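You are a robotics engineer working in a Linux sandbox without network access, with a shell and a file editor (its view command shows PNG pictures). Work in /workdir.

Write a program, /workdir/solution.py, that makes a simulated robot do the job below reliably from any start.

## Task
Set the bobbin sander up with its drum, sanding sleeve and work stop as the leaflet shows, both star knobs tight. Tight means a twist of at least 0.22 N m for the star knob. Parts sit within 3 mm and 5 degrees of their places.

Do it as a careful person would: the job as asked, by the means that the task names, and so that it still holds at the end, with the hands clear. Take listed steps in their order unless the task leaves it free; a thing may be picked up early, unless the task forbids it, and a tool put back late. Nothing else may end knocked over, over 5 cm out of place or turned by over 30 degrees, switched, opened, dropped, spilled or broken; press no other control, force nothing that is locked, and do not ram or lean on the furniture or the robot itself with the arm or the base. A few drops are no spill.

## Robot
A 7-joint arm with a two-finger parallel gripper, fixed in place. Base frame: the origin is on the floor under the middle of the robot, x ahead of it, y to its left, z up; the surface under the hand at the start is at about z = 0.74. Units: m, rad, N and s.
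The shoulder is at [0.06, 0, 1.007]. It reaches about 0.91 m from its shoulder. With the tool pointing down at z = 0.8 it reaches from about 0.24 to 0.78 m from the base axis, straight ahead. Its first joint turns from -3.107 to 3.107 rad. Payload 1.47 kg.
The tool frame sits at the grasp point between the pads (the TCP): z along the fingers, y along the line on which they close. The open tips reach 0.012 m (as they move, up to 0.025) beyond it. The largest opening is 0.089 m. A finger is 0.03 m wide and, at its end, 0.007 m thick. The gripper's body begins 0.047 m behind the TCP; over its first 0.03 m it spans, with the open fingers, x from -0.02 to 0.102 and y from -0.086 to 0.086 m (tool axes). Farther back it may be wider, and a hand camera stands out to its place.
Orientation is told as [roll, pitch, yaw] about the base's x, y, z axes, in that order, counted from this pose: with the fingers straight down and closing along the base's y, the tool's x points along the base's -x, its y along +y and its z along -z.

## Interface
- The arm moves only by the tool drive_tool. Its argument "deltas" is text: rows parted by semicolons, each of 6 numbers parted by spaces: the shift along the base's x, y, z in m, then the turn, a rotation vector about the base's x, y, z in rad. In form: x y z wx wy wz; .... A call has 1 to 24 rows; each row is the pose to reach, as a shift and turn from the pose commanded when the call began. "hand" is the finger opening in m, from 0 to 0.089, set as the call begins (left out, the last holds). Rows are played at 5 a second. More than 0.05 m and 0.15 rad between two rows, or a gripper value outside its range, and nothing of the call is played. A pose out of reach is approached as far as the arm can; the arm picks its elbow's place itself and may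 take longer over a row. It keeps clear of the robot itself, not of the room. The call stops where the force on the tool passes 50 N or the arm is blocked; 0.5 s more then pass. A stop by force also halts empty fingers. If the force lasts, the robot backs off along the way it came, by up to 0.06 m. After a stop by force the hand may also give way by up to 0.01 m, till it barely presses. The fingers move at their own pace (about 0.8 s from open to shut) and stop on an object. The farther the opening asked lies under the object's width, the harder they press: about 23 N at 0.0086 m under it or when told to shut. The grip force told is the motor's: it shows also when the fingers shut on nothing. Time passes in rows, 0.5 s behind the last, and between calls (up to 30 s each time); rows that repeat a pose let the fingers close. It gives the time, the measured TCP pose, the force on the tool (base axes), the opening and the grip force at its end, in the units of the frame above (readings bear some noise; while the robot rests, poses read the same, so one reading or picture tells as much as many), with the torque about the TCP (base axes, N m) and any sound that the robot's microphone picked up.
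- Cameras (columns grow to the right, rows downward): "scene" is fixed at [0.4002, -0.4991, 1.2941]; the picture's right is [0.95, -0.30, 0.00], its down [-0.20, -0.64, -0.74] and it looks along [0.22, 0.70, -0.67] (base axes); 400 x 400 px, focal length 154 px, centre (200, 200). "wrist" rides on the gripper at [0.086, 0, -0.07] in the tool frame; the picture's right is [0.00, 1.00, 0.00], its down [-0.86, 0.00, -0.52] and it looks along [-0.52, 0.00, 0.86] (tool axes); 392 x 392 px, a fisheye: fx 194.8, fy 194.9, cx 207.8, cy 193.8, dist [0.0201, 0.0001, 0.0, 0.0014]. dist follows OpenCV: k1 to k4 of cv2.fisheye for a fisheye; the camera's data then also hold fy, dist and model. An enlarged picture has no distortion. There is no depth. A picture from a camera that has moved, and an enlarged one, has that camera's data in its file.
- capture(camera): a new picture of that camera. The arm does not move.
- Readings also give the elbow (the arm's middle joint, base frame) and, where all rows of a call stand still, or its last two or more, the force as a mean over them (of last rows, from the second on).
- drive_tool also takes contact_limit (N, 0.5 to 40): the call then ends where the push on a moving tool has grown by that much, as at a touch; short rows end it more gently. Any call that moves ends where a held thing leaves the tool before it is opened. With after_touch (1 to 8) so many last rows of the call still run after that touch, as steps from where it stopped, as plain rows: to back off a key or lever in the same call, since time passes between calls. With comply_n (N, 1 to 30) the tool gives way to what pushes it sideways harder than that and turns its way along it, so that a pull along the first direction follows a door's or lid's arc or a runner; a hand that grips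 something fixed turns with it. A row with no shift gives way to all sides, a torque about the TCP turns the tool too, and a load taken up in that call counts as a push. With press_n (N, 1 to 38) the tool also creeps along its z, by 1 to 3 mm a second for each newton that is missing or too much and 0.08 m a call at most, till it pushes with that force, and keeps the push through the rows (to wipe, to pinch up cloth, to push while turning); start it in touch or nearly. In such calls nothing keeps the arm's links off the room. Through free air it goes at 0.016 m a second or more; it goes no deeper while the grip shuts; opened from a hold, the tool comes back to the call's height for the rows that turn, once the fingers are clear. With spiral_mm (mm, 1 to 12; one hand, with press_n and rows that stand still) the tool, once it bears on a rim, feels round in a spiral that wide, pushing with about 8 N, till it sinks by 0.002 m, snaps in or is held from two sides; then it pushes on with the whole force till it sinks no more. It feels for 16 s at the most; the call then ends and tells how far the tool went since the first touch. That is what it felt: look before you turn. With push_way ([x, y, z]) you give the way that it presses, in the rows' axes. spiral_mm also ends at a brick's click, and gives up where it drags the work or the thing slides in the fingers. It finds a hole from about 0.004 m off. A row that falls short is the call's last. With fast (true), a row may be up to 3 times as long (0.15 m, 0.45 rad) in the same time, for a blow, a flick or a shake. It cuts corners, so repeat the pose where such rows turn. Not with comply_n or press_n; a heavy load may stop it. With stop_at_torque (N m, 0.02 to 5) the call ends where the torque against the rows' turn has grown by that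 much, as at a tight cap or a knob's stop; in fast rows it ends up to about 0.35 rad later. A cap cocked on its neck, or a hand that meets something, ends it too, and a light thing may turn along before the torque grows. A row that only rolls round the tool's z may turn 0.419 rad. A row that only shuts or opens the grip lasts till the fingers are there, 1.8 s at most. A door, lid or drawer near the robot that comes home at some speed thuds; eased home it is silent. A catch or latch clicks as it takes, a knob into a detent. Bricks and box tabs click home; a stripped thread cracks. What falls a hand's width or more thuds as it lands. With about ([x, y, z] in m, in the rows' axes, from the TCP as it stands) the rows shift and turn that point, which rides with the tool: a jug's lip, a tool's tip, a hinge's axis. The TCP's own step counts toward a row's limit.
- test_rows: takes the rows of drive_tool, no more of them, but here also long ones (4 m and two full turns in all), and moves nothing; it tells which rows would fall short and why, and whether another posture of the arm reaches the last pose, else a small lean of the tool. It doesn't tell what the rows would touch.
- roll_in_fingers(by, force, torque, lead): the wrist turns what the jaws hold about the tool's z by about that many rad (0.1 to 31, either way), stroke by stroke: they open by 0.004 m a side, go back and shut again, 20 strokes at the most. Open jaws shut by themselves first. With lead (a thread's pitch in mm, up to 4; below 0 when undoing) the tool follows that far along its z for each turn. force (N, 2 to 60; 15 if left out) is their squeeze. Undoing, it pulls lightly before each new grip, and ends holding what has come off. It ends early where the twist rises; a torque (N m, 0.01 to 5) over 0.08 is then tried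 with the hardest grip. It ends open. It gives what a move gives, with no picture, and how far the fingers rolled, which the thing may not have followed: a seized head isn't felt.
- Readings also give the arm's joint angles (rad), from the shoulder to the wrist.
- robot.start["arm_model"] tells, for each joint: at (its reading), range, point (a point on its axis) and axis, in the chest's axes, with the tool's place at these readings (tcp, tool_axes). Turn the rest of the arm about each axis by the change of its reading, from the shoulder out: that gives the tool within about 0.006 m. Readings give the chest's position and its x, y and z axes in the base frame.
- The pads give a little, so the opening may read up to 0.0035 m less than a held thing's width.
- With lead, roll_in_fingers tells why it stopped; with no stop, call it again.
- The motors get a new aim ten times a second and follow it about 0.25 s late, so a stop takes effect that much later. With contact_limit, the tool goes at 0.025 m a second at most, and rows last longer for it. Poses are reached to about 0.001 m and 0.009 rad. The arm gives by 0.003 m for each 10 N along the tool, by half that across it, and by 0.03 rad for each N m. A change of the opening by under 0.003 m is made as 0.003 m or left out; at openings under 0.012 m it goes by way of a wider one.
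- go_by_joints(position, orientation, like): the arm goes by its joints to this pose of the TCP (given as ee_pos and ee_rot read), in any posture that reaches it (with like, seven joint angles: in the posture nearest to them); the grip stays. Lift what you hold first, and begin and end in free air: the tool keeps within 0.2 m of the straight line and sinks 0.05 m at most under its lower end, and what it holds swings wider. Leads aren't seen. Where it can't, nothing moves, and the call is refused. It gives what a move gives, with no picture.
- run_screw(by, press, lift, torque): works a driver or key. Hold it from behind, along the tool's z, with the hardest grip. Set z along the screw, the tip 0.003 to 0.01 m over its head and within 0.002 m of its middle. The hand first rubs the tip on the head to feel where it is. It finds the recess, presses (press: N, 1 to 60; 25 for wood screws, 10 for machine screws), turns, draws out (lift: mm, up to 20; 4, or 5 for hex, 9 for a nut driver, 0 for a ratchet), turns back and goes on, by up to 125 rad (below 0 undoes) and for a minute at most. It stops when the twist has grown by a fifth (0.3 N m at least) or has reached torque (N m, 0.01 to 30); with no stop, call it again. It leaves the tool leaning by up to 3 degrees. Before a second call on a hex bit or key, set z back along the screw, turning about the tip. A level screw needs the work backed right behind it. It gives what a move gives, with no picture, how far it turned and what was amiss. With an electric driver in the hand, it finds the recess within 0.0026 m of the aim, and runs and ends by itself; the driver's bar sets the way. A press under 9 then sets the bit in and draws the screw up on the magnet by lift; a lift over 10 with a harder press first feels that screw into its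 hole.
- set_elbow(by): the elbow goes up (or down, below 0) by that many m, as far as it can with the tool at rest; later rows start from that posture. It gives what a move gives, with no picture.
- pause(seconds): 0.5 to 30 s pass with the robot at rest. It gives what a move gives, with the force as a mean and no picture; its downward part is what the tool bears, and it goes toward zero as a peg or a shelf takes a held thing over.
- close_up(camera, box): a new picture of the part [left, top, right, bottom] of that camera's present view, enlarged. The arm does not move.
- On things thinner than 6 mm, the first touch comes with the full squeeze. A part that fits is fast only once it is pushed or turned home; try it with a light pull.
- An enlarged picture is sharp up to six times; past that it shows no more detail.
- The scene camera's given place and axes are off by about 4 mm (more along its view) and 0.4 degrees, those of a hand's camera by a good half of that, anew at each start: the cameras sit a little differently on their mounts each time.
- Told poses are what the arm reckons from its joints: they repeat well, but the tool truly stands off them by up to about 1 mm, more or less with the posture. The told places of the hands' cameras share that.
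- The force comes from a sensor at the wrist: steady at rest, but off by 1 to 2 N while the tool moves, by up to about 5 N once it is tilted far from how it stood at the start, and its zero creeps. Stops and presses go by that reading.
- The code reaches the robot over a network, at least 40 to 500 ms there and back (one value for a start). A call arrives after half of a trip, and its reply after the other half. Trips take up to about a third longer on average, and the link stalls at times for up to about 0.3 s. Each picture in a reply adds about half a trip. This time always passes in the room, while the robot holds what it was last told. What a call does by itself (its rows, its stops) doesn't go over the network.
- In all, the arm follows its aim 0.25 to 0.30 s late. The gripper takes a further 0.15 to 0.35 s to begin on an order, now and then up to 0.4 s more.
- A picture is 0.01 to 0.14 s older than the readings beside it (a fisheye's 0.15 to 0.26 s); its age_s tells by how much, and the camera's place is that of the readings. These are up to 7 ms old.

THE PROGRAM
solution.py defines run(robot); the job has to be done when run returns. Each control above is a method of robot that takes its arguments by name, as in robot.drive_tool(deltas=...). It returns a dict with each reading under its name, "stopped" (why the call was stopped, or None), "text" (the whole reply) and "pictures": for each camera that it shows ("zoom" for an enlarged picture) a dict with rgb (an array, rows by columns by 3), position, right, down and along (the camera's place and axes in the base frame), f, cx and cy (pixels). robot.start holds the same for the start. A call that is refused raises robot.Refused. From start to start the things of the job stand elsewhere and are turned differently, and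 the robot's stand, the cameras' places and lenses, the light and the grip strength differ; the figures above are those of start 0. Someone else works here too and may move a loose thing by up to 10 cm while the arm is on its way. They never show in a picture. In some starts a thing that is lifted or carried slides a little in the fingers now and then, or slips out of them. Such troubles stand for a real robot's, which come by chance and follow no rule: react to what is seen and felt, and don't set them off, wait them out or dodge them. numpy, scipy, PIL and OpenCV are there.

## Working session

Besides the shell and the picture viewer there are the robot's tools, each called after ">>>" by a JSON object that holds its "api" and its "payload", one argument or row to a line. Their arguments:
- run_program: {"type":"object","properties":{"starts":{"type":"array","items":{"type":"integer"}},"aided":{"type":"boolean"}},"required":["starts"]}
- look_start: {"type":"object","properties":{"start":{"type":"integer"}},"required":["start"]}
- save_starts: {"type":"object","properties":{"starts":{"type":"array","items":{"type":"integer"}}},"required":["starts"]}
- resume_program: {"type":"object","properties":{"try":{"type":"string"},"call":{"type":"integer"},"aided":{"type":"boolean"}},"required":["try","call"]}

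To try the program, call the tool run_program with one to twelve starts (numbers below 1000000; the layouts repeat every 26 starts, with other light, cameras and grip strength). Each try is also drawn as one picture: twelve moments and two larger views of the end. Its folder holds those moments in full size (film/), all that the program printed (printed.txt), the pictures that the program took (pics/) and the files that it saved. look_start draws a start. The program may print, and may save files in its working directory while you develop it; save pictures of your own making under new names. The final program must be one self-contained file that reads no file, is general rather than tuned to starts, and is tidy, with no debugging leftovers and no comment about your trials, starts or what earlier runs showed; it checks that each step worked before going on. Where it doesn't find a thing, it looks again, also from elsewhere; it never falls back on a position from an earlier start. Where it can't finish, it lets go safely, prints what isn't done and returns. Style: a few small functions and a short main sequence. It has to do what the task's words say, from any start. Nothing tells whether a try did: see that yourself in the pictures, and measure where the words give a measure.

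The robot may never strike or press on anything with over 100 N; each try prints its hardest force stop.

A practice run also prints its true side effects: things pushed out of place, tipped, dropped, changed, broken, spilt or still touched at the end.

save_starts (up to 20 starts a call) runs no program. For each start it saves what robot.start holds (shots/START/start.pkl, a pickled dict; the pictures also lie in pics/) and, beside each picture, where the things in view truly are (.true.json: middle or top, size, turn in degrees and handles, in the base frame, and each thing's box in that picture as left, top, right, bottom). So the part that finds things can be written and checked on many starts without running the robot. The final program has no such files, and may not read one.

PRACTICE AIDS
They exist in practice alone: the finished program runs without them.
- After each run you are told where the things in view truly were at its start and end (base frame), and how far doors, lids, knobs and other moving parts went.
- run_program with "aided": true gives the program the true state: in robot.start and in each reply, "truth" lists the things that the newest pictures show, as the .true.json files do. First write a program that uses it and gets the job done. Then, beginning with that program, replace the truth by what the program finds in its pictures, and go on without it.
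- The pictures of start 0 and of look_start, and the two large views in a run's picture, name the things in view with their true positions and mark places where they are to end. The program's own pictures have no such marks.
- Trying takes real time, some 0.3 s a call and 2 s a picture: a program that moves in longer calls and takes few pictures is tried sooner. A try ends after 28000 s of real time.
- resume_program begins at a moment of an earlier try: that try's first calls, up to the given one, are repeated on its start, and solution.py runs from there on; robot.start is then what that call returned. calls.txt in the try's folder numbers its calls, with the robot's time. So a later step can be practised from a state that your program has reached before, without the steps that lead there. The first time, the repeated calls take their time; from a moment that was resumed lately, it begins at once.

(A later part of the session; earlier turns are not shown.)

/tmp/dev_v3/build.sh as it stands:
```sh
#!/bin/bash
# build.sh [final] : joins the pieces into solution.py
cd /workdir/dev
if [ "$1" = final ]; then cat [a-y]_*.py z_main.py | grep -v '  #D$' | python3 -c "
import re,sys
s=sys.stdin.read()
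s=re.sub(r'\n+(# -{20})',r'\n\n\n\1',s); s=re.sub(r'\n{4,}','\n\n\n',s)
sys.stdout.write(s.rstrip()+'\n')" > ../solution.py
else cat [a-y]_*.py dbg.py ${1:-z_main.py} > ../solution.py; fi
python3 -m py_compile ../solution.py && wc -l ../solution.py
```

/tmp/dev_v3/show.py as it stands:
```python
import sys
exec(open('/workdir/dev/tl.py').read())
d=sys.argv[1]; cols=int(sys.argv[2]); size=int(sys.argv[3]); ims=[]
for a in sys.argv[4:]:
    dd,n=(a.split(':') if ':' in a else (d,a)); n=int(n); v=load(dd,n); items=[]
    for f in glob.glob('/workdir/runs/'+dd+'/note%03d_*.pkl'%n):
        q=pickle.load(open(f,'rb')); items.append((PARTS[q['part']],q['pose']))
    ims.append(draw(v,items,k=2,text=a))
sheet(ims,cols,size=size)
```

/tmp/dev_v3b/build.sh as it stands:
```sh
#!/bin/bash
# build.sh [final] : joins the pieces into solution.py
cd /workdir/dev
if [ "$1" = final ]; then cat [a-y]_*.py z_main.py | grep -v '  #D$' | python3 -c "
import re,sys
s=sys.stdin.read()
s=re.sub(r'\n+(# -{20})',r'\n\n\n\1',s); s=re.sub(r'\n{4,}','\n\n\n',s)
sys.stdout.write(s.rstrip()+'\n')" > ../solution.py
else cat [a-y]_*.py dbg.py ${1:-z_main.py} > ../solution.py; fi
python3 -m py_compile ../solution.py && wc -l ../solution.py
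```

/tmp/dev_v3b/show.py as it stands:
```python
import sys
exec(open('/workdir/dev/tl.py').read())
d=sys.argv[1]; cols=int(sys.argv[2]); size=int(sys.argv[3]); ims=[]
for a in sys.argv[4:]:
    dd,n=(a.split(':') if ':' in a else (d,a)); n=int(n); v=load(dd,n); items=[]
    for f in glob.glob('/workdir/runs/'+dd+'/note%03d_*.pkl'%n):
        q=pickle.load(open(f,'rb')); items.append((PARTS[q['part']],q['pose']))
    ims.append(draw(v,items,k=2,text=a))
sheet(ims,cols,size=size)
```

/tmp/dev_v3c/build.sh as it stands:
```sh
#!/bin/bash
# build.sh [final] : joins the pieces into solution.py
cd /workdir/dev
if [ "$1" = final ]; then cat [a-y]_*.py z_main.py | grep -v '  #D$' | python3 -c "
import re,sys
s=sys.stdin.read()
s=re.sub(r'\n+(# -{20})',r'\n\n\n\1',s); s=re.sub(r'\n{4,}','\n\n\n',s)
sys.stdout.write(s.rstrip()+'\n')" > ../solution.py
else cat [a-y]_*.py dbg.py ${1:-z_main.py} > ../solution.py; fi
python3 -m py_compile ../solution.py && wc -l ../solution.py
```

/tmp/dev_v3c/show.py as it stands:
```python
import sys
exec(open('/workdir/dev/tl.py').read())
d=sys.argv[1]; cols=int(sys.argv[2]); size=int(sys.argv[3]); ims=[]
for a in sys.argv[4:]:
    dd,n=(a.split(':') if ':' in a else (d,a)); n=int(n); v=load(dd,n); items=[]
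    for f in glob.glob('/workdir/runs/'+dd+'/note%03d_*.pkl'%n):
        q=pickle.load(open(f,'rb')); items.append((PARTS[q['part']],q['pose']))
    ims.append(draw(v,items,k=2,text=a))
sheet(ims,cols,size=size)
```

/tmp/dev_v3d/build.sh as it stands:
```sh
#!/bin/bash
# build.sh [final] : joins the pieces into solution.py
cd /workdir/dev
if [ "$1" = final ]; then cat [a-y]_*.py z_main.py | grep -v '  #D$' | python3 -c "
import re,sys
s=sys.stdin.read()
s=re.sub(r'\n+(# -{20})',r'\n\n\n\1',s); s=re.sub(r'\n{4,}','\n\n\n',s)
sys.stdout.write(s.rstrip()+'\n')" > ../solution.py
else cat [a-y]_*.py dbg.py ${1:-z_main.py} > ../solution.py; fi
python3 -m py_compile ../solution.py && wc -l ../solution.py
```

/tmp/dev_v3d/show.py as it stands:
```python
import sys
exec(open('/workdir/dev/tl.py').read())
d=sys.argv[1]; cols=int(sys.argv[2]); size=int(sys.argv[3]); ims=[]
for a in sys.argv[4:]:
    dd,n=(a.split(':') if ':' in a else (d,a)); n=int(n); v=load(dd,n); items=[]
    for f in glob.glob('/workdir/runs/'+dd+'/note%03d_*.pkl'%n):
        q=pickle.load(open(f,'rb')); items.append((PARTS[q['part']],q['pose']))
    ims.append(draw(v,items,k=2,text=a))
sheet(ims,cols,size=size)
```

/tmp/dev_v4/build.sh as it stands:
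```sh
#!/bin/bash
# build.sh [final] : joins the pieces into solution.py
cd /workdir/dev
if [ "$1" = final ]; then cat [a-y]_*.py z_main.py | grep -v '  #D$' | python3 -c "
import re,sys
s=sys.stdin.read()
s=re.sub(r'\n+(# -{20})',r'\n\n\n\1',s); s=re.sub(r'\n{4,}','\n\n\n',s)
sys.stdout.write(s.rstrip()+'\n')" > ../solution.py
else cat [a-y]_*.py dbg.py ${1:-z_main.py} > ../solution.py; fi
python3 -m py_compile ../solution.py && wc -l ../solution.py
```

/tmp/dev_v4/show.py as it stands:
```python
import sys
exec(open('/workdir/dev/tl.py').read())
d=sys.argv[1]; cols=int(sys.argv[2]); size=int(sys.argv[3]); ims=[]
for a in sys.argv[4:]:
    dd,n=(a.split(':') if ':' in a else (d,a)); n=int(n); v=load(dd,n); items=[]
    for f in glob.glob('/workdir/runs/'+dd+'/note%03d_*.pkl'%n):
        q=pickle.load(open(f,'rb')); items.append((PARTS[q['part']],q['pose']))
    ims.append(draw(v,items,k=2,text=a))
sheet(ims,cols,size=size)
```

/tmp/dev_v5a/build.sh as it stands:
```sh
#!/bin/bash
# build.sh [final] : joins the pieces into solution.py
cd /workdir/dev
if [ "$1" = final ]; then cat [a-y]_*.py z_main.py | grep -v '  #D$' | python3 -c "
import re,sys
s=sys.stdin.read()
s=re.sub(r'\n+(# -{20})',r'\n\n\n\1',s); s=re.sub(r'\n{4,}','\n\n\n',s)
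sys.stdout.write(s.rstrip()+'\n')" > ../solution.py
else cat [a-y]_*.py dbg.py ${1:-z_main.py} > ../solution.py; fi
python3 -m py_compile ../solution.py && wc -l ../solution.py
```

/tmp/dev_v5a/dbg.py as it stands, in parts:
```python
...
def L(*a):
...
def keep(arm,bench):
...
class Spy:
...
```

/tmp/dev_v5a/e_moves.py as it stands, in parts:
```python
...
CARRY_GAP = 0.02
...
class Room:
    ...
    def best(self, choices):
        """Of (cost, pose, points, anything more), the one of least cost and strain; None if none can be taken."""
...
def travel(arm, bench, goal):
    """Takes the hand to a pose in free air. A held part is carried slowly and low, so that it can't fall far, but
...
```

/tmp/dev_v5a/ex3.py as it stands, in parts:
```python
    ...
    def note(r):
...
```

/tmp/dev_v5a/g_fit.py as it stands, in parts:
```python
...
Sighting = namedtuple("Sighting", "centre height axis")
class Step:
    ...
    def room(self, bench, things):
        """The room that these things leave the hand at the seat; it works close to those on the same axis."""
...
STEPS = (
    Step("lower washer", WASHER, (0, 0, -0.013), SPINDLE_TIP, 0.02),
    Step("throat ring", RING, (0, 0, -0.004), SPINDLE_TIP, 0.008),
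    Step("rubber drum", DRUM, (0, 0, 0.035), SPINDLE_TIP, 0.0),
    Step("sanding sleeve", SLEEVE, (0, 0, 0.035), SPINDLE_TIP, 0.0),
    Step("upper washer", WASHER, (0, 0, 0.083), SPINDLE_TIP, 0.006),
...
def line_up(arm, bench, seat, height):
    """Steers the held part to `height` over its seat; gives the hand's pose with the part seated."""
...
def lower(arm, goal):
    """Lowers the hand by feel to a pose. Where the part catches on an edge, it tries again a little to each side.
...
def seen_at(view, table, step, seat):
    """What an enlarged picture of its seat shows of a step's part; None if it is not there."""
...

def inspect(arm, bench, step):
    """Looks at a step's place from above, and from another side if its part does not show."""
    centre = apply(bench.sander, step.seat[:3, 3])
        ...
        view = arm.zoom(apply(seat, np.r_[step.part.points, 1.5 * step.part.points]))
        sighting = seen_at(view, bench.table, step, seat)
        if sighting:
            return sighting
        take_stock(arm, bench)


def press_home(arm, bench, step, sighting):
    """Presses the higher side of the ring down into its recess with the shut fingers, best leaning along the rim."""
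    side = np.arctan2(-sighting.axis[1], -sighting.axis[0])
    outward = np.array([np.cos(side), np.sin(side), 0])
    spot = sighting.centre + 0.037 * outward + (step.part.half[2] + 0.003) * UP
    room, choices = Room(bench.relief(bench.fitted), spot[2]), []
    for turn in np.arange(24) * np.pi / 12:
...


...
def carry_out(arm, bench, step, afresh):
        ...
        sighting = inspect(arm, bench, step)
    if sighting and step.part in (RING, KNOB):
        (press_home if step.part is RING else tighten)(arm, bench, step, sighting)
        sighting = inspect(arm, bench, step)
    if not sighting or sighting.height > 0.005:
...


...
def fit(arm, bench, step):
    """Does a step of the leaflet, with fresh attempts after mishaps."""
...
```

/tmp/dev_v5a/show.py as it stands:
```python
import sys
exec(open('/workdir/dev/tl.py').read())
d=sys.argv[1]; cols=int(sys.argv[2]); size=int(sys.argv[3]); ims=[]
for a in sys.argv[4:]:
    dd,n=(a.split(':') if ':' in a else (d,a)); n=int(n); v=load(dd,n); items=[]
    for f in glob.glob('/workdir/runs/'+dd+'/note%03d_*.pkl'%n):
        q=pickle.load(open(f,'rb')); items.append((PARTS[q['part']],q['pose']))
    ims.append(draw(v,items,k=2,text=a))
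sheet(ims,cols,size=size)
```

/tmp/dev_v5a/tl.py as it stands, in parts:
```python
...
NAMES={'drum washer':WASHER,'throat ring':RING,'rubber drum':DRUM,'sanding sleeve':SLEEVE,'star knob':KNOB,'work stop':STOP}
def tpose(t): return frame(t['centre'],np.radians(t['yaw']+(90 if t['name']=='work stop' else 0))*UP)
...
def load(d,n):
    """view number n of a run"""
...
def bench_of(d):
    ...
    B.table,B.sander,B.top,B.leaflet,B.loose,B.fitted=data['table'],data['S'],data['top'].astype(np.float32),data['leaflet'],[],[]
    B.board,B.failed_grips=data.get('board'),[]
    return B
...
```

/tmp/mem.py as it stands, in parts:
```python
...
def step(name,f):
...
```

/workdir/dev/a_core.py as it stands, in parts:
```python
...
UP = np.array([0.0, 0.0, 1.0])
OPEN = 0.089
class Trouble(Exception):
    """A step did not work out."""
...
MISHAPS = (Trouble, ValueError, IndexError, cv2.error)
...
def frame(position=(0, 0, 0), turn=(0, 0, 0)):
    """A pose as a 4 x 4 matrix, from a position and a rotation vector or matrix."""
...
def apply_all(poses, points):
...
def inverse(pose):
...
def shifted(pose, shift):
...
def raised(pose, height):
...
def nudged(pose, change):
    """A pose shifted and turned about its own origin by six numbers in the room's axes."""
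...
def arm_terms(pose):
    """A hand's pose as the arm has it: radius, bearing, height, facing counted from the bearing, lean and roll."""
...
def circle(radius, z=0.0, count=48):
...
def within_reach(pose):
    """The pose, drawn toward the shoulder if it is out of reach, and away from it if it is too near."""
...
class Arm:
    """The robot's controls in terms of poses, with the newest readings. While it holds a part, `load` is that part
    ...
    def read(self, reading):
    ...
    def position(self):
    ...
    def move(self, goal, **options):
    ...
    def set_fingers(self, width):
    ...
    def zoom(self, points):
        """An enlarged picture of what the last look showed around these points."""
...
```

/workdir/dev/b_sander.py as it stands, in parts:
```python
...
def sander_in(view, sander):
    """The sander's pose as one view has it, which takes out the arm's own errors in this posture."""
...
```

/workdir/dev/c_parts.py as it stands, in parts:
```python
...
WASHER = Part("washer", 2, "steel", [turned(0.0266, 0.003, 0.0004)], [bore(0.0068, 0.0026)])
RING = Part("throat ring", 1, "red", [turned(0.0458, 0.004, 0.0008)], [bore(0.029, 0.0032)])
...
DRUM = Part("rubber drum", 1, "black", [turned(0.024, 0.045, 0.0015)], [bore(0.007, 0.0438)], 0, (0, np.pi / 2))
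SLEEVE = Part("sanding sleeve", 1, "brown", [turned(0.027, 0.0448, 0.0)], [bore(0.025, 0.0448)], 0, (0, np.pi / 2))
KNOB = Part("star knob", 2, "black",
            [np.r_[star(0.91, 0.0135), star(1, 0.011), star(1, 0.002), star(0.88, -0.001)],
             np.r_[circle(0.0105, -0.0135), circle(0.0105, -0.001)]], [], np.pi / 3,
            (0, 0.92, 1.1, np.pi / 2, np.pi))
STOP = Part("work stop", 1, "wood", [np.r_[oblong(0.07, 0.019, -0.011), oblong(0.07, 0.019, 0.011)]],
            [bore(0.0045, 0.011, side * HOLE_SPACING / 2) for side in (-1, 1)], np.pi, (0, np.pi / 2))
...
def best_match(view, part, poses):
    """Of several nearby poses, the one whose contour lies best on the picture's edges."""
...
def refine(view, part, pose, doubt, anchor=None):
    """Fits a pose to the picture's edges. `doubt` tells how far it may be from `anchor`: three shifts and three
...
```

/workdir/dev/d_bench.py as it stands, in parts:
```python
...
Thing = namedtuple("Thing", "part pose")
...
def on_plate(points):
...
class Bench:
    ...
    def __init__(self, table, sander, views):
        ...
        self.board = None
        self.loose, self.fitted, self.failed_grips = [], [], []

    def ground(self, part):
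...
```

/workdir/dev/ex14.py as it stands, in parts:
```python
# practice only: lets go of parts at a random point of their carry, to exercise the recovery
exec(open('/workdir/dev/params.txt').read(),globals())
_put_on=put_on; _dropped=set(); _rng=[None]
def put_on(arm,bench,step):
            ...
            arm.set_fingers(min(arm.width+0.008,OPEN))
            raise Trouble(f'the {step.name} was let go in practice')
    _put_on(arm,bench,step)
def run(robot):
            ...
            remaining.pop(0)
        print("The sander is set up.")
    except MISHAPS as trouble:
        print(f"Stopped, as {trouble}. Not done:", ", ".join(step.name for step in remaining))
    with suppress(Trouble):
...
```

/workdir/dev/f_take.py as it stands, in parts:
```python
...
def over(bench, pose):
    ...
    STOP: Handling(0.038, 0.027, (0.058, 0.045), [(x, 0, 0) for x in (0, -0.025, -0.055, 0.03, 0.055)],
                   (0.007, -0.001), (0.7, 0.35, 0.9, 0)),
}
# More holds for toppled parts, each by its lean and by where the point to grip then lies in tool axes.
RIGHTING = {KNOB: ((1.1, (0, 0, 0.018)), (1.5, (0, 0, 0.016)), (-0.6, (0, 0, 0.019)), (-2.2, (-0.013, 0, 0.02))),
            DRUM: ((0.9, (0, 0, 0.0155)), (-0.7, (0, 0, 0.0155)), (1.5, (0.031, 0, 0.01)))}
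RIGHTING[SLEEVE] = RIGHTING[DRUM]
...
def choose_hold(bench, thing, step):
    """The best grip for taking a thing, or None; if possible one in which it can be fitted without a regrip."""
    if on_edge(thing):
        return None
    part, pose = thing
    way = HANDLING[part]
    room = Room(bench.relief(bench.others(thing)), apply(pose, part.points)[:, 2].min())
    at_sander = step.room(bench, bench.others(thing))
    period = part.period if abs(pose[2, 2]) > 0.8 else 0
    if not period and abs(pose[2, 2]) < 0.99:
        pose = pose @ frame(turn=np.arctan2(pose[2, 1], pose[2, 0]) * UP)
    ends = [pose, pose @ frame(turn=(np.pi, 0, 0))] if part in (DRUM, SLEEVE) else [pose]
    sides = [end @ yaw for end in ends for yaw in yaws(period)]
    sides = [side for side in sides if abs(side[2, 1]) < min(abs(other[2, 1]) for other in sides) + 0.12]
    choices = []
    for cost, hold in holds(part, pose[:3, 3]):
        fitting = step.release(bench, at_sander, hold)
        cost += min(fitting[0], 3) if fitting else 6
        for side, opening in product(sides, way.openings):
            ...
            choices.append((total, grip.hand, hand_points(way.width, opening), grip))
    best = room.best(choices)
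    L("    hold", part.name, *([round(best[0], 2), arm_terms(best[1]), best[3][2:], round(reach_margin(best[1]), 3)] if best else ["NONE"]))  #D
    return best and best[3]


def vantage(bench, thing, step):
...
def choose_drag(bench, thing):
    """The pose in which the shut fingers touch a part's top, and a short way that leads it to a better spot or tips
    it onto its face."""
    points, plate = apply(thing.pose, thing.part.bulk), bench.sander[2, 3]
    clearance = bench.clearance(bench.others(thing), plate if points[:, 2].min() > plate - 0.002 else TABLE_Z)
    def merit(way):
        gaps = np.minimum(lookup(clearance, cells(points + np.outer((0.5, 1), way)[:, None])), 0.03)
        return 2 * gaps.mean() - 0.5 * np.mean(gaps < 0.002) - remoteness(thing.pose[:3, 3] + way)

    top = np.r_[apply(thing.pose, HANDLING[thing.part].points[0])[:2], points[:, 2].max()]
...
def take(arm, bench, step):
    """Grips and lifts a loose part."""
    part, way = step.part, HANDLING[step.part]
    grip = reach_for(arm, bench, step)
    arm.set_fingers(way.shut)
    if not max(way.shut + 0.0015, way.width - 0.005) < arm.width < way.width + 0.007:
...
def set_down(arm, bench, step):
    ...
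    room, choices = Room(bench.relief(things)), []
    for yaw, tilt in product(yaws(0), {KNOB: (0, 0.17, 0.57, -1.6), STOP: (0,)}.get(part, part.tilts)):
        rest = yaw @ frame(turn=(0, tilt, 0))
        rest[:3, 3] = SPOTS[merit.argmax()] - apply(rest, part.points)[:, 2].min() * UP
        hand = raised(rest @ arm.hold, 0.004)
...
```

```bash
cd /workdir; python3 dev/show.py 068_start128 3 500 194 203 204 068_start121:67 068_start121:68 068_start121:72; ls runs/068_start128/pic19* runs/068_start128/pic20* runs/068_start121/pic06* runs/068_start121/pic07*
```

```text
runs/068_start121/pic060.pkl
runs/068_start121/pic062.pkl
runs/068_start121/pic067.pkl
runs/068_start121/pic068.pkl
runs/068_start121/pic069.pkl
runs/068_start121/pic072.pkl
runs/068_start121/pic073.pkl
runs/068_start121/pic074.pkl
runs/068_start121/pic079.pkl
runs/068_start128/pic190.pkl
runs/068_start128/pic194.pkl
runs/068_start128/pic195.pkl
runs/068_start128/pic203.pkl
runs/068_start128/pic205.pkl
runs/068_start128/pic209.pklTraceback (most recent call last):
  File "/workdir/dev/show.py", line 5, in <module>
    dd,n=(a.split(':') if ':' in a else (d,a)); n=int(n); v=load(dd,n); items=[]
                                                            ~~~~^^^^^^
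  File "<string>", line 50, in load
FileNotFoundError: [Errno 2] No such file or directory: '/workdir/runs/068_start128/pic204.pkl'
```

```bash
cd /workdir; python3 dev/show.py 068_start128 3 500 194 203 205 068_start121:67 068_start121:68 068_start121:72
```

```text
(no output)
```

View /tmp/a.png

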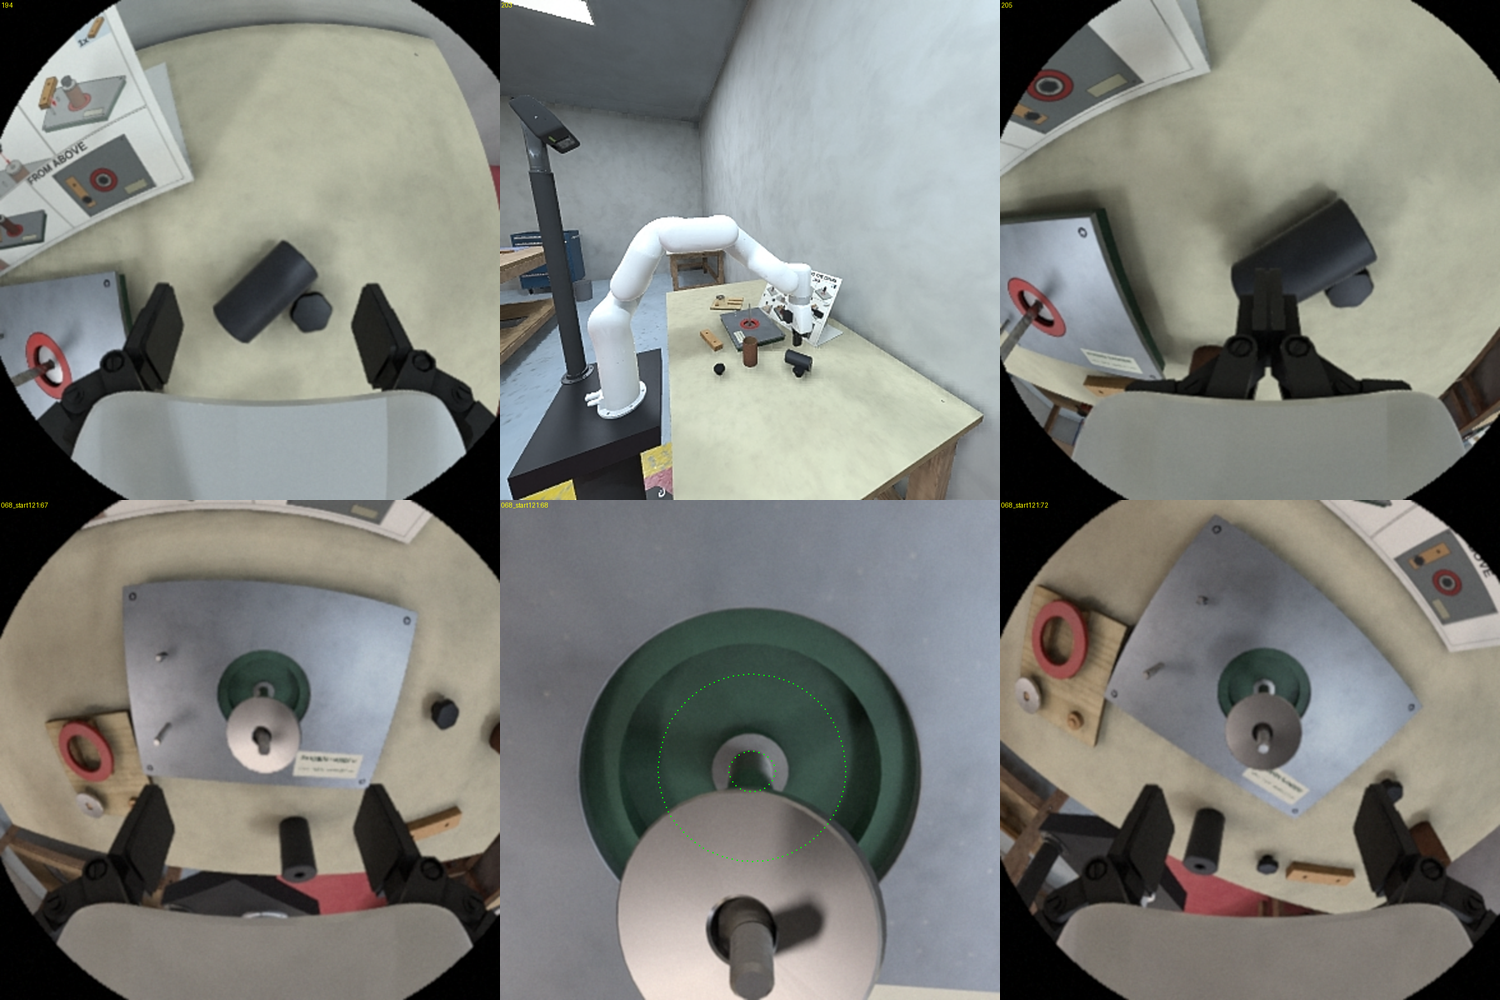

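```bash
cd /workdir; rm -rf /tmp/dev_v5; cp -r dev /tmp/dev_v5; cat > /tmp/t1.py <<'E'
exec(open('/workdir/dev/tl.py').read())
import pickle
B=bench_of('068_start128')
v=load('068_start128',194)
for n in (180,181,185,190,194):
    try: v=load('068_start128',n)
    except Exception: continue
    print(n,[(t['name'],t['centre'],t['tilt']) for t in v.truth if t['name'] in NAMES])
tr={}
for n in (181,185,190,194):
    if os.path.exists(f'/workdir/runs/068_start128/pic{n}.pkl'):
        for t in load('068_start128',n).truth:
            if t['name'] in NAMES: tr[(t['name'],tuple(np.round(t['centre'],2)))]=t
q=pickle.load(open('/workdir/runs/068_start128/note195_close.pkl','rb'))
thing=Thing(DRUM,q['pose'])
B.loose=[Thing(NAMES[t['name']],tpose(t)) for t in tr.values() if t['name']!='rubber drum']+[thing]
print(choose_hold(B,thing,STEPS[2]))
RIGHTING[DRUM]=RIGHTING[DRUM]+((1.5,(0,0,0.01)),)
g=choose_hold(B,thing,STEPS[2]); print(g and arm_terms(g.hand))
E
python3 /tmp/t1.py
```

```text
181 [('drum washer', [0.503, 0.572, 0.765], 0), ('throat ring', [0.555, 0.21, 0.762], 0), ('rubber drum', [0.627, -0.083, 0.763], 90), ('sanding sleeve', [0.473, -0.001, 0.785], 0), ('drum washer', [0.555, 0.21, 0.753], 0), ('work stop', [0.363, 0.179, 0.751], 0), ('star knob', [0.601, -0.123, 0.753], 0), ('star knob', [0.354, -0.011, 0.753], 0)]
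185 [('throat ring', [0.555, 0.21, 0.762], 0), ('rubber drum', [0.627, -0.083, 0.763], 90), ('sanding sleeve', [0.473, -0.001, 0.785], 0), ('drum washer', [0.555, 0.21, 0.753], 0), ('work stop', [0.363, 0.179, 0.751], 0), ('star knob', [0.601, -0.123, 0.753], 0), ('star knob', [0.354, -0.011, 0.753], 0)]
190 [('drum washer', [0.503, 0.572, 0.765], 0), ('throat ring', [0.555, 0.21, 0.762], 0), ('rubber drum', [0.627, -0.083, 0.763], 90), ('sanding sleeve', [0.473, -0.001, 0.785], 0), ('drum washer', [0.555, 0.21, 0.753], 0), ('work stop', [0.363, 0.179, 0.751], 0), ('star knob', [0.601, -0.123, 0.753], 0), ('star knob', [0.354, -0.011, 0.753], 0)]
194 [('throat ring', [0.555, 0.21, 0.762], 0), ('rubber drum', [0.627, -0.083, 0.763], 90), ('sanding sleeve', [0.473, -0.001, 0.785], 0), ('drum washer', [0.555, 0.21, 0.753], 0), ('work stop', [0.363, 0.179, 0.751], 0), ('star knob', [0.601, -0.123, 0.753], 0), ('star knob', [0.354, -0.011, 0.753], 0)]
None
[ 0.55 -0.1   0.77  2.3  -0.07  0.  ]
```

```bash
cd /workdir; python3 - <<'E'
import re
def sub(f,a,b):
    s=open(f).read(); assert s.count(a)==1,(f,a,s.count(a)); open(f,'w').write(s.replace(a,b))
F='dev/f_take.py'; G='dev/g_fit.py'; Dn='dev/d_bench.py'
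sub(F,'''            DRUM: ((0.9, (0, 0, 0.0155)), (-0.7, (0, 0, 0.0155)), (1.5, (0.031, 0, 0.01)))}''',
'''            DRUM: ((0.9, (0, 0, 0.0155)), (-0.7, (0, 0, 0.0155)), (1.5, (0.031, 0, 0.01)), (1.6, (0.005, 0, 0.01)))}''')
sub(F,'''                   (0.007, -0.001), (0.7, 0.35, 0.9, 0)),
}
''','''                   (0.007, -0.001), (0.7, 0.35, 0.9, 0)),
}
BY_FACES = HANDLING[STOP]._replace(width=0.022, shut=0.011)
''')
sub(F,'''    """The best grip for taking a thing, or None; if possible one in which it can be fitted without a regrip."""
    if on_edge(thing):
        return None
    part, pose = thing
''','''    """The best grip for taking a thing, or None; if possible one in which it can be fitted without a regrip.
    A work stop on edge is only taken, by its faces, from the plate; on the table there is room to tip it over."""
    part, pose = thing
    if on_edge(thing) and not on_plate(pose[:3, 3]):
        return None
''')
sub(F,'''    period = part.period if abs(pose[2, 2]) > 0.8 else 0
''','''    period = part.period if abs(pose[2, 2]) > 0.8 or part is STOP else 0
''')
sub(F,'''    ends = [pose, pose @ frame(turn=(np.pi, 0, 0))] if part in (DRUM, SLEEVE) else [pose]
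''','''    ends = [pose, pose @ frame(turn=(np.pi, 0, 0))] if part in (DRUM, SLEEVE) or on_edge(thing) else [pose]
''')
sub(F,'''    for cost, hold in holds(part, pose[:3, 3]):
''','''    for cost, hold in holds(part, pose[:3, 3]):
        hold = frame(turn=(-np.pi / 2 * on_edge(thing), 0, 0)) @ hold
''')
sub(F,'''    part, way = step.part, HANDLING[step.part]
    grip = reach_for(arm, bench, step)
''','''    part, grip = step.part, reach_for(arm, bench, step)
    way = BY_FACES if on_edge(Thing(part, grip.part)) else HANDLING[part]
''')
sub(F,'''    for yaw, tilt in product(yaws(0), {KNOB: (0, 0.17, 0.57, -1.6), STOP: (0,)}.get(part, part.tilts)):
        rest = yaw @ frame(turn=(0, tilt, 0))
''','''    for yaw, tilt in product(yaws(0), (0, 0.17, 0.57, -1.6) if part is KNOB else part.tilts):
        rest = yaw @ frame(turn=(tilt, 0, 0) if part is STOP else (0, tilt, 0))
''')
sub(F,'''    it onto its face."""
    points, plate''','''    it onto its face; not a way that has been tried in vain."""
    points, plate''')
sub(F,'''        return 2 * gaps.mean() - 0.5 * np.mean(gaps < 0.002) - remoteness(thing.pose[:3, 3] + way)
''','''        goal = thing.pose[:3, 3] + way
        tried = sum(np.linalg.norm(goal - earlier) < 0.015 for earlier in bench.drag_goals)
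        return 2 * gaps.mean() - 0.5 * np.mean(gaps < 0.002) - remoteness(goal) - 0.5 * tried
''')
sub(F,'''    best = room.best(choices)
    if best is None:
        raise Trouble(f"the hand cannot get at the {thing.part.name}")
''','''    best = room.best(choices)
    bench.drag_goals.append(thing.pose[:3, 3] + way)
    if best is None:
        raise Trouble(f"the hand cannot get at the {thing.part.name}")
''')
sub(Dn,'''        self.loose, self.fitted, self.failed_grips = [], [], []
''','''        self.loose, self.fitted, self.failed_grips, self.drag_goals = [], [], [], []
''')
sub('dev/tl.py',"B.board,B.failed_grips=data.get('board'),[]","B.board,B.failed_grips,B.drag_goals=data.get('board'),[],[]")

sub(G,'''def inspect(arm, bench, step):
''','''def seen_jammed(arm, step, seat):
    """What the last look shows of a washer that hangs at a slant on the spindle; None if there is none."""
    ways = np.array([[nudged(seat, np.r_[height * UP, turn]) for height in np.arange(0.01, step.entry, 0.002)]
                     for turn in circle(0.4, count=12)])
    view = arm.zoom(apply_all(ways[0], WASHER.points).reshape(-1, 3))
    doubt = np.array([0.001, 0.001, 0.003, 0.1, 0.1, 0.1])
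    pose, quality = max((refine(view, WASHER, best_match(view, WASHER, poses), doubt) for poses in ways),
                        key=lambda fit: fit[1])
    D("jam", WASHER, pose, quality)  #D
    return Sighting(seat[:3, 3], pose[2, 3] - seat[2, 3], pose[:3, 2]) if quality > 0.7 else None


def inspect(arm, bench, step):
''')
sub(G,'''        sighting = seen_at(view, bench.table, step, seat)
        if sighting:
''','''        sighting = seen_at(view, bench.table, step, seat) or (step.part is WASHER and seen_jammed(arm, step, seat))
        if sighting:
''')
sub(G,'''    """Presses the higher side of the ring down into its recess with the shut fingers, best leaning along the rim."""
''','''    """Presses the higher side of the ring or a jammed washer down with the shut fingers, best leaning along the rim."""
''')
sub(G,'''    spot = sighting.centre + 0.037 * outward + (step.part.half[2] + 0.003) * UP
''','''    radius, height = (0.037, 0) if step.part is RING else (0.025, sighting.height)
    spot = sighting.centre + radius * outward + (height + step.part.half[2] + 0.003) * UP
''')
sub(G,'''    if sighting and step.part in (RING, KNOB):
        (press_home if step.part is RING else tighten)(arm, bench, step, sighting)
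''','''    if sighting and (step.part in (RING, KNOB) or (step.part is WASHER and sighting.height > 0.005)):
        (tighten if step.part is KNOB else press_home)(arm, bench, step, sighting)
''')
E
cat > /tmp/t2.py <<'E'
exec(open('/workdir/dev/tl.py').read())
import types
def D(tag,part,pose,q,*a,**k): print('  ',tag,np.round(pose[:3,3],4),np.round(np.degrees(pose[:2,2]),1),round(q,2))
np.set_printoptions(precision=4)
for run,pairs,k in (('068_start121',((67,68),(72,73)),0),):
    B=bench_of(run)
    for a,b in pairs:
        w=load(run,a); seat=sander_in(w,B.sander)@STEPS[k].seat
        for v in (w,load(run,b)):
            t=time.time(); print(seen_jammed(types.SimpleNamespace(zoom=lambda p:v),STEPS[k],seat),time.time()-t)
# stop on edge
for run,n in (('068_start124',428),('068_start126',540)):
    B=bench_of(run); q=pickle.load(open(f'/workdir/runs/{run}/note{n}_close.pkl','rb'))
    B.fitted=[Thing(s.part,B.sander@s.seat) for s in STEPS[:6]]
    thing=Thing(STOP,q['pose']); B.loose=[thing]
    t=time.time(); g=choose_hold(B,thing,STEPS[6]); print(run,g and (arm_terms(g.hand),(inverse(g.part)@g.hand)[:3,3],g.opening),time.time()-t)
    if g:
        rest=frame(turn=(np.pi/2,0,0)); print(arm_terms(rest@inverse(g.part)@g.hand))
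E
python3 /tmp/t2.py
```

```text
   jam [0.4552 0.472  0.8478] [-7.6 19.3] 0.82
Sighting(centre=array([0.4555, 0.4714, 0.7524]), height=np.float64(0.09539503492560086), axis=array([-0.1322,  0.3366,  0.9323])) 0.15106821060180664
   jam [0.4553 0.4721 0.8474] [-6.1 22.2] 0.8
Sighting(centre=array([0.4555, 0.4714, 0.7524]), height=np.float64(0.09495640918902881), axis=array([-0.1056,  0.3868,  0.9161])) 0.19738101959228516
   jam [0.4555 0.4719 0.8461] [10.3 21.8] 0.8
Sighting(centre=array([0.4555, 0.4714, 0.7525]), height=np.float64(0.09354966349293059), axis=array([0.1795, 0.3812, 0.9069])) 0.15650415420532227
   jam [0.4553 0.4721 0.8468] [-5.7 20.8] 0.84
Sighting(centre=array([0.4555, 0.4714, 0.7525]), height=np.float64(0.09422683377120578), axis=array([-0.0992,  0.3638,  0.9262])) 0.2316420078277588
068_start124 (array([ 0.5796,  0.5937,  0.8021, -0.5965, -0.0001,  0.0027]), array([-0.055 ,  0.0171,  0.    ]), 0.058) 0.14848113059997559
[ 0.115   3.1416  0.0171 -3.1416  0.      0.    ]
068_start126 (array([ 0.6058,  0.3321,  0.8068, -0.2158,  0.7003, -0.0002]), array([0.0505, 0.0217, 0.    ]), 0.058) 0.13162732124328613
[ 0.0095  3.1416  0.0217 -3.1416  0.7     0.    ]
```

```bash
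cd /workdir; cat > /tmp/t3.py <<'E'
exec(open('/workdir/dev/tl.py').read())
import types
res=[]
def D(tag,part,pose,q,*a,**k): res.append((pose,q))
np.set_printoptions(precision=4)
rows=[]
for f in sorted(glob.glob('/workdir/runs/0[4-6]*/note*_check.pkl')):
    q=pickle.load(open(f,'rb'))
    if q['part']!='washer': continue
    run=os.path.dirname(f); n=int(re.findall(r'note(\d+)',f)[0])
    if not os.path.exists(run+'/pic%03d.pkl'%(n-1)) or not os.path.exists(run+'/data.pkl'): continue
    t=q['true']
    there=t is not None and np.linalg.norm(t['centre']-q['pose'][:3,3])<0.012
    if there and np.random.rand()<0.85: continue
    try: B=bench_of(run); w=load(run,n-1); z=load(run,n)
    except Exception as e: continue
    k=0 if q['pose'][2,3]<0.8 else 4
    seat=sander_in(w,B.sander)@STEPS[k].seat
    out=[]
    for v in (w,z):
        seen_jammed(types.SimpleNamespace(zoom=lambda p:v),STEPS[k],seat); pose,qq=res[-1]
        out+=[round(qq,2),round(np.degrees(np.arccos(pose[2,2]))),round(1000*(pose[2,3]-seat[2,3]))]
    rows.append((k,there,os.path.basename(run),n,out))
for k in (0,4):
    for there in (False,True):
        r=sorted([x for x in rows if x[0]==k and x[1]==there],key=lambda x:-max(x[4][0],x[4][3]))
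        print(k,there,len(r))
        for x in r[:7]: print('   ',x[2:])
E
time python3 /tmp/t3.py
```

```text
0 False 129
    ('068_start121', 73, [0.8, 25, 94, 0.84, 22, 94])
    ('068_start121', 68, [0.82, 21, 95, 0.8, 24, 95])
    ('060_start39', 108, [0.62, 21, 9, 0.62, 13, 8])
    ('059_start29', 74, [0.54, 24, 35, 0.33, 25, 37])
    ('060_start36', 68, [0.52, 26, 37, 0.36, 25, 37])
    ('060_start29', 69, [0.51, 26, 36, 0.34, 25, 36])
    ('060_start36', 143, [0.51, 26, 36, 0.36, 25, 37])
0 True 18
    ('058_start35', 66, [0.64, 19, 9, 0.71, 10, 2])
    ('066_start104', 100, [0.6, 21, 8, 0.71, 9, 2])
    ('067_start111', 110, [0.66, 21, 9, 0.71, 9, 3])
    ('068_start114', 72, [0.7, 20, 9, 0.63, 13, 9])
    ('047_start41', 75, [0.69, 22, 9, 0.69, 10, 3])
    ('061_start49', 137, [0.69, 22, 9, 0.62, 13, 7])
    ('067_start117', 72, [0.69, 22, 10, 0.62, 14, 10])
4 False 170
    ('054_start27', 370, [0.57, 24, 9, 0.46, 28, 10])
    ('054_start21', 439, [0.54, 24, 8, 0.37, 32, 10])
    ('061_start50', 760, [0.53, 22, 8, 0.32, 33, 12])
    ('054_start25', 285, [0.52, 22, 7, 0.31, 31, 14])
    ('054_start25', 289, [0.52, 27, 9, 0.31, 23, 12])
    ('061_start49', 645, [0.52, 25, 9, 0.41, 29, 8])
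    ('061_start50', 845, [0.52, 23, 7, 0.3, 34, 12])
4 True 9
    ('066_start67', 299, [0.47, 24, 9, 0.57, 7, 2])
    ('062_start3', 360, [0.53, 22, 9, 0.48, 10, 5])
    ('066_start107', 233, [0.52, 24, 9, 0.48, 9, 3])
    ('061_start42', 360, [0.5, 24, 10, 0.48, 9, 3])
    ('066_start109', 228, [0.48, 24, 9, 0.5, 10, 5])
    ('060_start39', 329, [0.49, 24, 9, 0.46, 9, 3])
    ('062_start43', 742, [0.48, 24, 10, 0.46, 10, 5])
real	1m55.581s
user	1m54.702s
sys	0m0.344s
```

```bash
cd /workdir; cat > dev/ex18.py <<'E'
# practice only: washers let go at a slant on the spindle, the drum dropped, the stop dropped on its posts
exec(open('/workdir/dev/params.txt').read(),globals())
_put_on=put_on; _dropped={}; _rng=[None]
_full=RIGHTING[DRUM]
def put_on(arm,bench,step):
    choice = step.release(bench, step.room(bench, bench.loose + bench.fitted), arm.hold)
    k=STEPS.index(step); rng=_rng[0]
    if k==2 and _dropped.get(k): RIGHTING[DRUM]=_full
    if choice is not None and _dropped.get(k,0)<TIMES.get(k,0):
        _dropped[k]=_dropped.get(k,0)+1
        seat=choice[3]
        goal=within_reach(raised(bench.sander @ seat @ arm.hold, step.entry + CARRY_GAP))
        if step.part is WASHER:
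            travel(arm,bench,goal)
            seated=line_up(arm,bench,seat,step.entry+0.008)
            h=step.entry-(rng.uniform(0.015,0.06) if k==0 else 0.007)
            lower(arm,raised(seated,h))
            c=(arm.pose@inverse(arm.hold))[:3,3]
            axis=arm.pose[:3,1]*rng.choice([-0.38,0.38] if arm_terms(arm.pose)[4]<0.5 else [0.38]) 
            lean=lambda s: frame(c,s*axis)@frame(-c)@arm.pose
            s=min((1,-1),key=lambda s: abs(arm_terms(lean(s))[4]))
            arm.move(lean(s),contact_limit=4)
        elif step.part is DRUM:
            arm.move(within_reach(raised(arm.pose,0.02)))
            arm.move(arm.pose@frame(turn=(0,0.6,0)),contact_limit=5)
            RIGHTING[DRUM]=_full[3:]
        else:
            travel(arm,bench,goal)
            arm.move(shifted(arm.pose,np.r_[rng.normal(0,0.003,2),-0.012]+bench.sander[:3,1]*rng.choice([-0.005,0.005])),contact_limit=4)
        L('    DROP',step.name,'at',(arm.pose@inverse(arm.hold))[:3,3])
        arm.falls.append((arm.load,(arm.pose@inverse(arm.hold))[:3,3]))
        arm.set_fingers(min(arm.width+0.012,OPEN))
        raise Trouble(f'the {step.name} was let go in practice')
    _put_on(arm,bench,step)
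def run(robot):
    _rng[0]=np.random.default_rng(SEED+int(abs(robot.start['ee_pos'][0]*1e4+robot.start['ee_pos'][1]*1e7)))
    robot = Spy(robot)
    arm, remaining = Arm(robot), [STEPS[i] for i in DO]
    try:
        bench = survey(arm)
        keep(arm, bench)
        while remaining:
            L("STEP", remaining[0].name)
            fit(arm, bench, remaining[0])
            keep(arm, bench)
            remaining.pop(0)
        print("The sander is set up.")
    except MISHAPS as trouble:
        print(f"Stopped, as {trouble}. Not done:", ", ".join(step.name for step in remaining))
    with suppress(Trouble):
        arm.move(within_reach(raised(arm.pose, max(0, 1.02 - arm.position[2]))))
E
echo 'SEED=5;TIMES={0:1,2:1,4:1,6:2};DO=range(8)' > dev/params.txt; dev/build.sh ex18.py
```

```text
1771 ../solution.py
```

>>> {"api": "run_program", "payload": {
  "starts": [124,126,130,131,132,133],
  "aided": true
}}

```text
start 124: the program ran to its end; ended at 1394 s after 616 calls; force stops 0; side effects: none; picture: runs/069_start124/film.png
truly, at the start (base frame, m): drum washer middle [0.494, 0.622, 0.765], turned -126.0 degrees; throat ring middle [0.546, 0.529, 0.766], turned -126.0 degrees; rubber drum middle [0.431, 0.088, 0.785], turned -143.0 degrees; sanding sleeve middle [0.573, -0.07, 0.785], turned 66.0 degrees; drum washer middle [0.442, 0.551, 0.765], turned -126.0 degrees; work stop middle [0.458, -0.048, 0.751], turned 11.0 degrees; star knob middle [0.768, -0.074, 0.753], turned 24.0 degrees; star knob middle [0.528, -0.22, 0.753], turned 72.0 degrees
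truly, at the end (base frame, m): drum washer middle [0.605, 0.261, 0.849], turned -163.0 degrees; throat ring middle [0.605, 0.26, 0.762], turned -126.0 degrees; sanding sleeve middle [0.606, 0.261, 0.801], turned 98.0 degrees; work stop middle [0.605, 0.36, 0.777], turned 90.0 degrees; star knob middle [0.605, 0.26, 0.865], turned 47.0 degrees; star knob middle [0.567, 0.36, 0.801], turned 154.0 degrees; parts board middle [0.512, 0.554, 0.753], turned -126.0 degrees; leaflet middle [0.892, 0.304, 0.873], turned -80.0 degrees
Trying again, as the lower washer was let go in practice.
Trying again, as the rubber drum was let go in practice.
Trying again, as the upper washer was let go in practice.
Trying again, as the work stop was let go in practice.
Trying again, as the work stop was let go in practice.
Trying again, as the work stop needs another hold.
Trying again, as the work stop had to be drawn clear.
The sander is set up.

start 126: the program ran to its end; ended at 1825 s after 847 calls; force stops 0; side effects: none; picture: runs/069_start126/film.png
truly, at the start (base frame, m): drum washer middle [0.422, 0.356, 0.765], turned -101.0 degrees; throat ring middle [0.509, 0.295, 0.766], turned -101.0 degrees; rubber drum middle [0.628, -0.391, 0.785], turned 171.0 degrees; sanding sleeve middle [0.375, -0.071, 0.785], turned -162.0 degrees; drum washer middle [0.406, 0.269, 0.765], turned -101.0 degrees; work stop middle [0.64, -0.16, 0.751], turned 95.0 degrees; star knob middle [0.616, -0.301, 0.753], turned 85.0 degrees; star knob middle [0.307, -0.201, 0.753], turned -178.0 degrees
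truly, at the end (base frame, m): drum washer middle [0.555, 0.06, 0.849], turned -117.0 degrees; throat ring middle [0.555, 0.06, 0.762], turned -174.0 degrees; sanding sleeve middle [0.555, 0.06, 0.801], turned -151.0 degrees; work stop middle [0.555, 0.161, 0.777], turned 90.0 degrees; star knob middle [0.517, 0.16, 0.801], turned 136.0 degrees; star knob middle [0.555, 0.06, 0.865], turned -152.0 degrees; parts board middle [0.467, 0.303, 0.753], turned -101.0 degrees; leaflet middle [0.841, 0.154, 0.873], turned -90.0 degrees
Trying again, as the lower washer was let go in practice.
Trying again, as the throat ring slipped out of the fingers.
Trying again, as the rubber drum was let go in practice.
Trying again, as the rubber drum needs another hold.
Trying again, as the rubber drum is not seen in the fingers.
Trying again, as the upper washer was let go in practice.
Trying again, as the work stop was let go in practice.
Trying again, as the work stop needs another hold.
Trying again, as the work stop had to be drawn clear.
Trying again, as the work stop was let go in practice.
Trying again, as the work stop needs another hold.
Trying again, as the work stop had to be drawn clear.
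Trying again, as the work stop had to be drawn clear.
The sander is set up.

start 130: the program ran to its end; ended at 2123 s after 954 calls; force stops 0; side effects: none; picture: runs/069_start130/film.png
truly, at the start (base frame, m): drum washer middle [0.473, 0.403, 0.765], turned -76.0 degrees; throat ring middle [0.578, 0.384, 0.766], turned -76.0 degrees; rubber drum middle [0.727, -0.179, 0.785], turned 9.0 degrees; sanding sleeve middle [0.584, -0.315, 0.785], turned -165.0 degrees; drum washer middle [0.495, 0.317, 0.765], turned -76.0 degrees; work stop middle [0.4, -0.166, 0.751], turned -55.0 degrees; star knob middle [0.384, -0.321, 0.753], turned -101.0 degrees; star knob middle [0.514, -0.067, 0.753], turned 74.0 degrees; parts board middle [0.537, 0.373, 0.753], turned -76.0 degrees
truly, at the end (base frame, m): throat ring middle [0.555, 0.11, 0.762], turned -118.0 degrees; sanding sleeve middle [0.555, 0.11, 0.801], turned -113.0 degrees; drum washer middle [0.555, 0.11, 0.849], turned -115.0 degrees; work stop middle [0.556, 0.211, 0.777], turned -90.0 degrees; star knob middle [0.517, 0.21, 0.801], turned -47.0 degrees; star knob middle [0.555, 0.11, 0.865], turned -11.0 degrees; parts board middle [0.537, 0.374, 0.753], turned -76.0 degrees; leaflet middle [0.781, 0.144, 0.873], turned -94.0 degrees
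Trying again, as the lower washer was let go in practice.
Trying again, as the rubber drum was let go in practice.
Trying again, as the rubber drum had to be drawn clear.
Trying again, as the rubber drum had to be drawn clear.
Trying again, as the rubber drum had to be drawn clear.
Trying again, as the rubber drum had to be drawn clear.
Trying again, as the rubber drum had to be drawn clear.
Trying again, as the rubber drum needs another hold.
Trying again, as the rubber drum needs another hold.
Trying again, as the upper washer was let go in practice.
Trying again, as the work stop was let go in practice.
Trying again, as the work stop needs another hold.
Trying again, as the work stop had to be drawn clear.
Trying again, as the work stop was let go in practice.
Trying again, as the work stop had to be drawn clear.
Trying again, as the work stop had to be drawn clear.
Trying again, as the work stop had to be drawn clear.
Trying again, as the work stop needs another hold.
The sander is set up.

start 131: the program ran to its end; ended at 2311 s after 1118 calls; force stops 0; side effects: none; picture: runs/069_start131/film.png
truly, at the start (base frame, m): drum washer middle [0.192, 0.592, 0.765], turned -35.0 degrees; throat ring middle [0.284, 0.647, 0.766], turned -35.0 degrees; rubber drum middle [0.709, 0.283, 0.785], turned -36.0 degrees; sanding sleeve middle [0.769, 0.203, 0.785], turned 159.0 degrees; drum washer middle [0.265, 0.542, 0.765], turned -35.0 degrees; work stop middle [0.766, 0.398, 0.751], turned -126.0 degrees; star knob middle [0.659, 0.096, 0.753], turned 6.0 degrees; star knob middle [0.634, 0.173, 0.753], turned 115.0 degrees; parts board middle [0.259, 0.612, 0.753], turned -35.0 degrees
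truly, at the end (base frame, m): drum washer middle [0.492, 0.435, 0.849], turned -82.0 degrees; throat ring middle [0.491, 0.434, 0.762], turned -18.0 degrees; sanding sleeve middle [0.491, 0.435, 0.801], turned -169.0 degrees; work stop middle [0.337, 0.593, 0.763], turned -37.0 degrees; star knob middle [0.659, 0.096, 0.753], turned 6.0 degrees; star knob middle [0.491, 0.435, 0.865], turned 70.0 degrees; parts board middle [0.259, 0.612, 0.753], turned -35.0 degrees
Trying again, as the lower washer was let go in practice.
Trying again, as the rubber drum was let go in practice.
Trying again, as the rubber drum needs another hold.
Trying again, as the upper washer was let go in practice.
Trying again, as the work stop needs another hold.
Trying again, as the work stop was let go in practice.
Trying again, as no work stop is seen.
Trying again, as no work stop is seen.
Trying again, as no work stop is seen.
Trying again, as no work stop is seen.
Trying again, as no work stop is seen.
Trying again, as no work stop is seen.
Trying again, as no work stop is seen.
Trying again, as no work stop is seen.
Trying again, as no work stop is seen.
Trying again, as no work stop is seen.
Trying again, as no work stop is seen.
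Trying again, as no work stop is seen.
Trying again, as no work stop is seen.
Trying again, as no work stop is seen.
Trying again, as no work stop is seen.
Trying again, as no work stop is seen.
Trying again, as no work stop is seen.
Trying again, as no work stop is seen.
Stopped, as the work stop could not be fitted. Not done: work stop, stud's star knob

start 132: the program ran to its end; ended at 1361 s after 576 calls; force stops 0; side effects: none; picture: runs/069_start132/film.png
truly, at the start (base frame, m): drum washer middle [0.482, 0.308, 0.765], turned -84.0 degrees; throat ring middle [0.582, 0.274, 0.766], turned -84.0 degrees; rubber drum middle [0.493, -0.353, 0.785], turned -114.0 degrees; sanding sleeve middle [0.58, -0.323, 0.785], turned 146.0 degrees; drum washer middle [0.49, 0.22, 0.765], turned -84.0 degrees; work stop middle [0.558, -0.209, 0.751], turned -61.0 degrees; star knob middle [0.698, -0.247, 0.753], turned 90.0 degrees; star knob middle [0.4, -0.198, 0.753], turned 94.0 degrees
truly, at the end (base frame, m): drum washer middle [0.605, 0.01, 0.849], turned -105.0 degrees; throat ring middle [0.606, 0.01, 0.762], turned -96.0 degrees; sanding sleeve middle [0.606, 0.01, 0.801], turned 176.0 degrees; work stop middle [0.605, 0.11, 0.777], turned 90.0 degrees; star knob middle [0.605, 0.01, 0.865], turned 93.0 degrees; star knob middle [0.567, 0.11, 0.801], turned 132.0 degrees; parts board middle [0.54, 0.27, 0.753], turned -84.0 degrees; leaflet middle [0.88, -0.046, 0.873], turned -81.0 degrees
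Trying again, as the lower washer was let go in practice.
Trying again, as the rubber drum was let go in practice.
Trying again, as the upper washer was let go in practice.
Trying again, as the star knob is not seen between the fingers.
Trying again, as the work stop was let go in practice.
Trying again, as the work stop was let go in practice.
The sander is set up.

start 133: the program ran to its end; ended at 1532 s after 592 calls; force stops 0; side effects: none; picture: runs/069_start133/film.png
truly, at the start (base frame, m): drum washer middle [0.416, 0.299, 0.765], turned -72.0 degrees; throat ring middle [0.522, 0.287, 0.766], turned -72.0 degrees; rubber drum middle [0.76, -0.233, 0.785], turned -102.0 degrees; sanding sleeve middle [0.351, -0.28, 0.785], turned -73.0 degrees; drum washer middle [0.442, 0.216, 0.765], turned -72.0 degrees; work stop middle [0.604, -0.212, 0.751], turned 120.0 degrees; star knob middle [0.606, -0.333, 0.753], turned 123.0 degrees; star knob middle [0.495, -0.307, 0.753], turned -20.0 degrees
truly, at the end (base frame, m): drum washer middle [0.605, 0.01, 0.849], turned -92.0 degrees; throat ring middle [0.605, 0.011, 0.762], turned -122.0 degrees; sanding sleeve middle [0.605, 0.01, 0.801], turned -34.0 degrees; work stop middle [0.605, 0.111, 0.777], turned -90.0 degrees; star knob middle [0.567, 0.11, 0.801], turned -164.0 degrees; star knob middle [0.605, 0.01, 0.865], turned -30.0 degrees; parts board middle [0.481, 0.274, 0.753], turned -72.0 degrees; leaflet middle [0.853, 0.109, 0.873], turned -73.0 degrees
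Trying again, as the lower washer was let go in practice.
Trying again, as the rubber drum was let go in practice.
Trying again, as the upper washer was let go in practice.
Trying again, as the work stop was let go in practice.
Trying again, as the work stop was let go in practice.
Trying again, as the work stop needs another hold.
Trying again, as the work stop had to be drawn clear.
The sander is set up.
```

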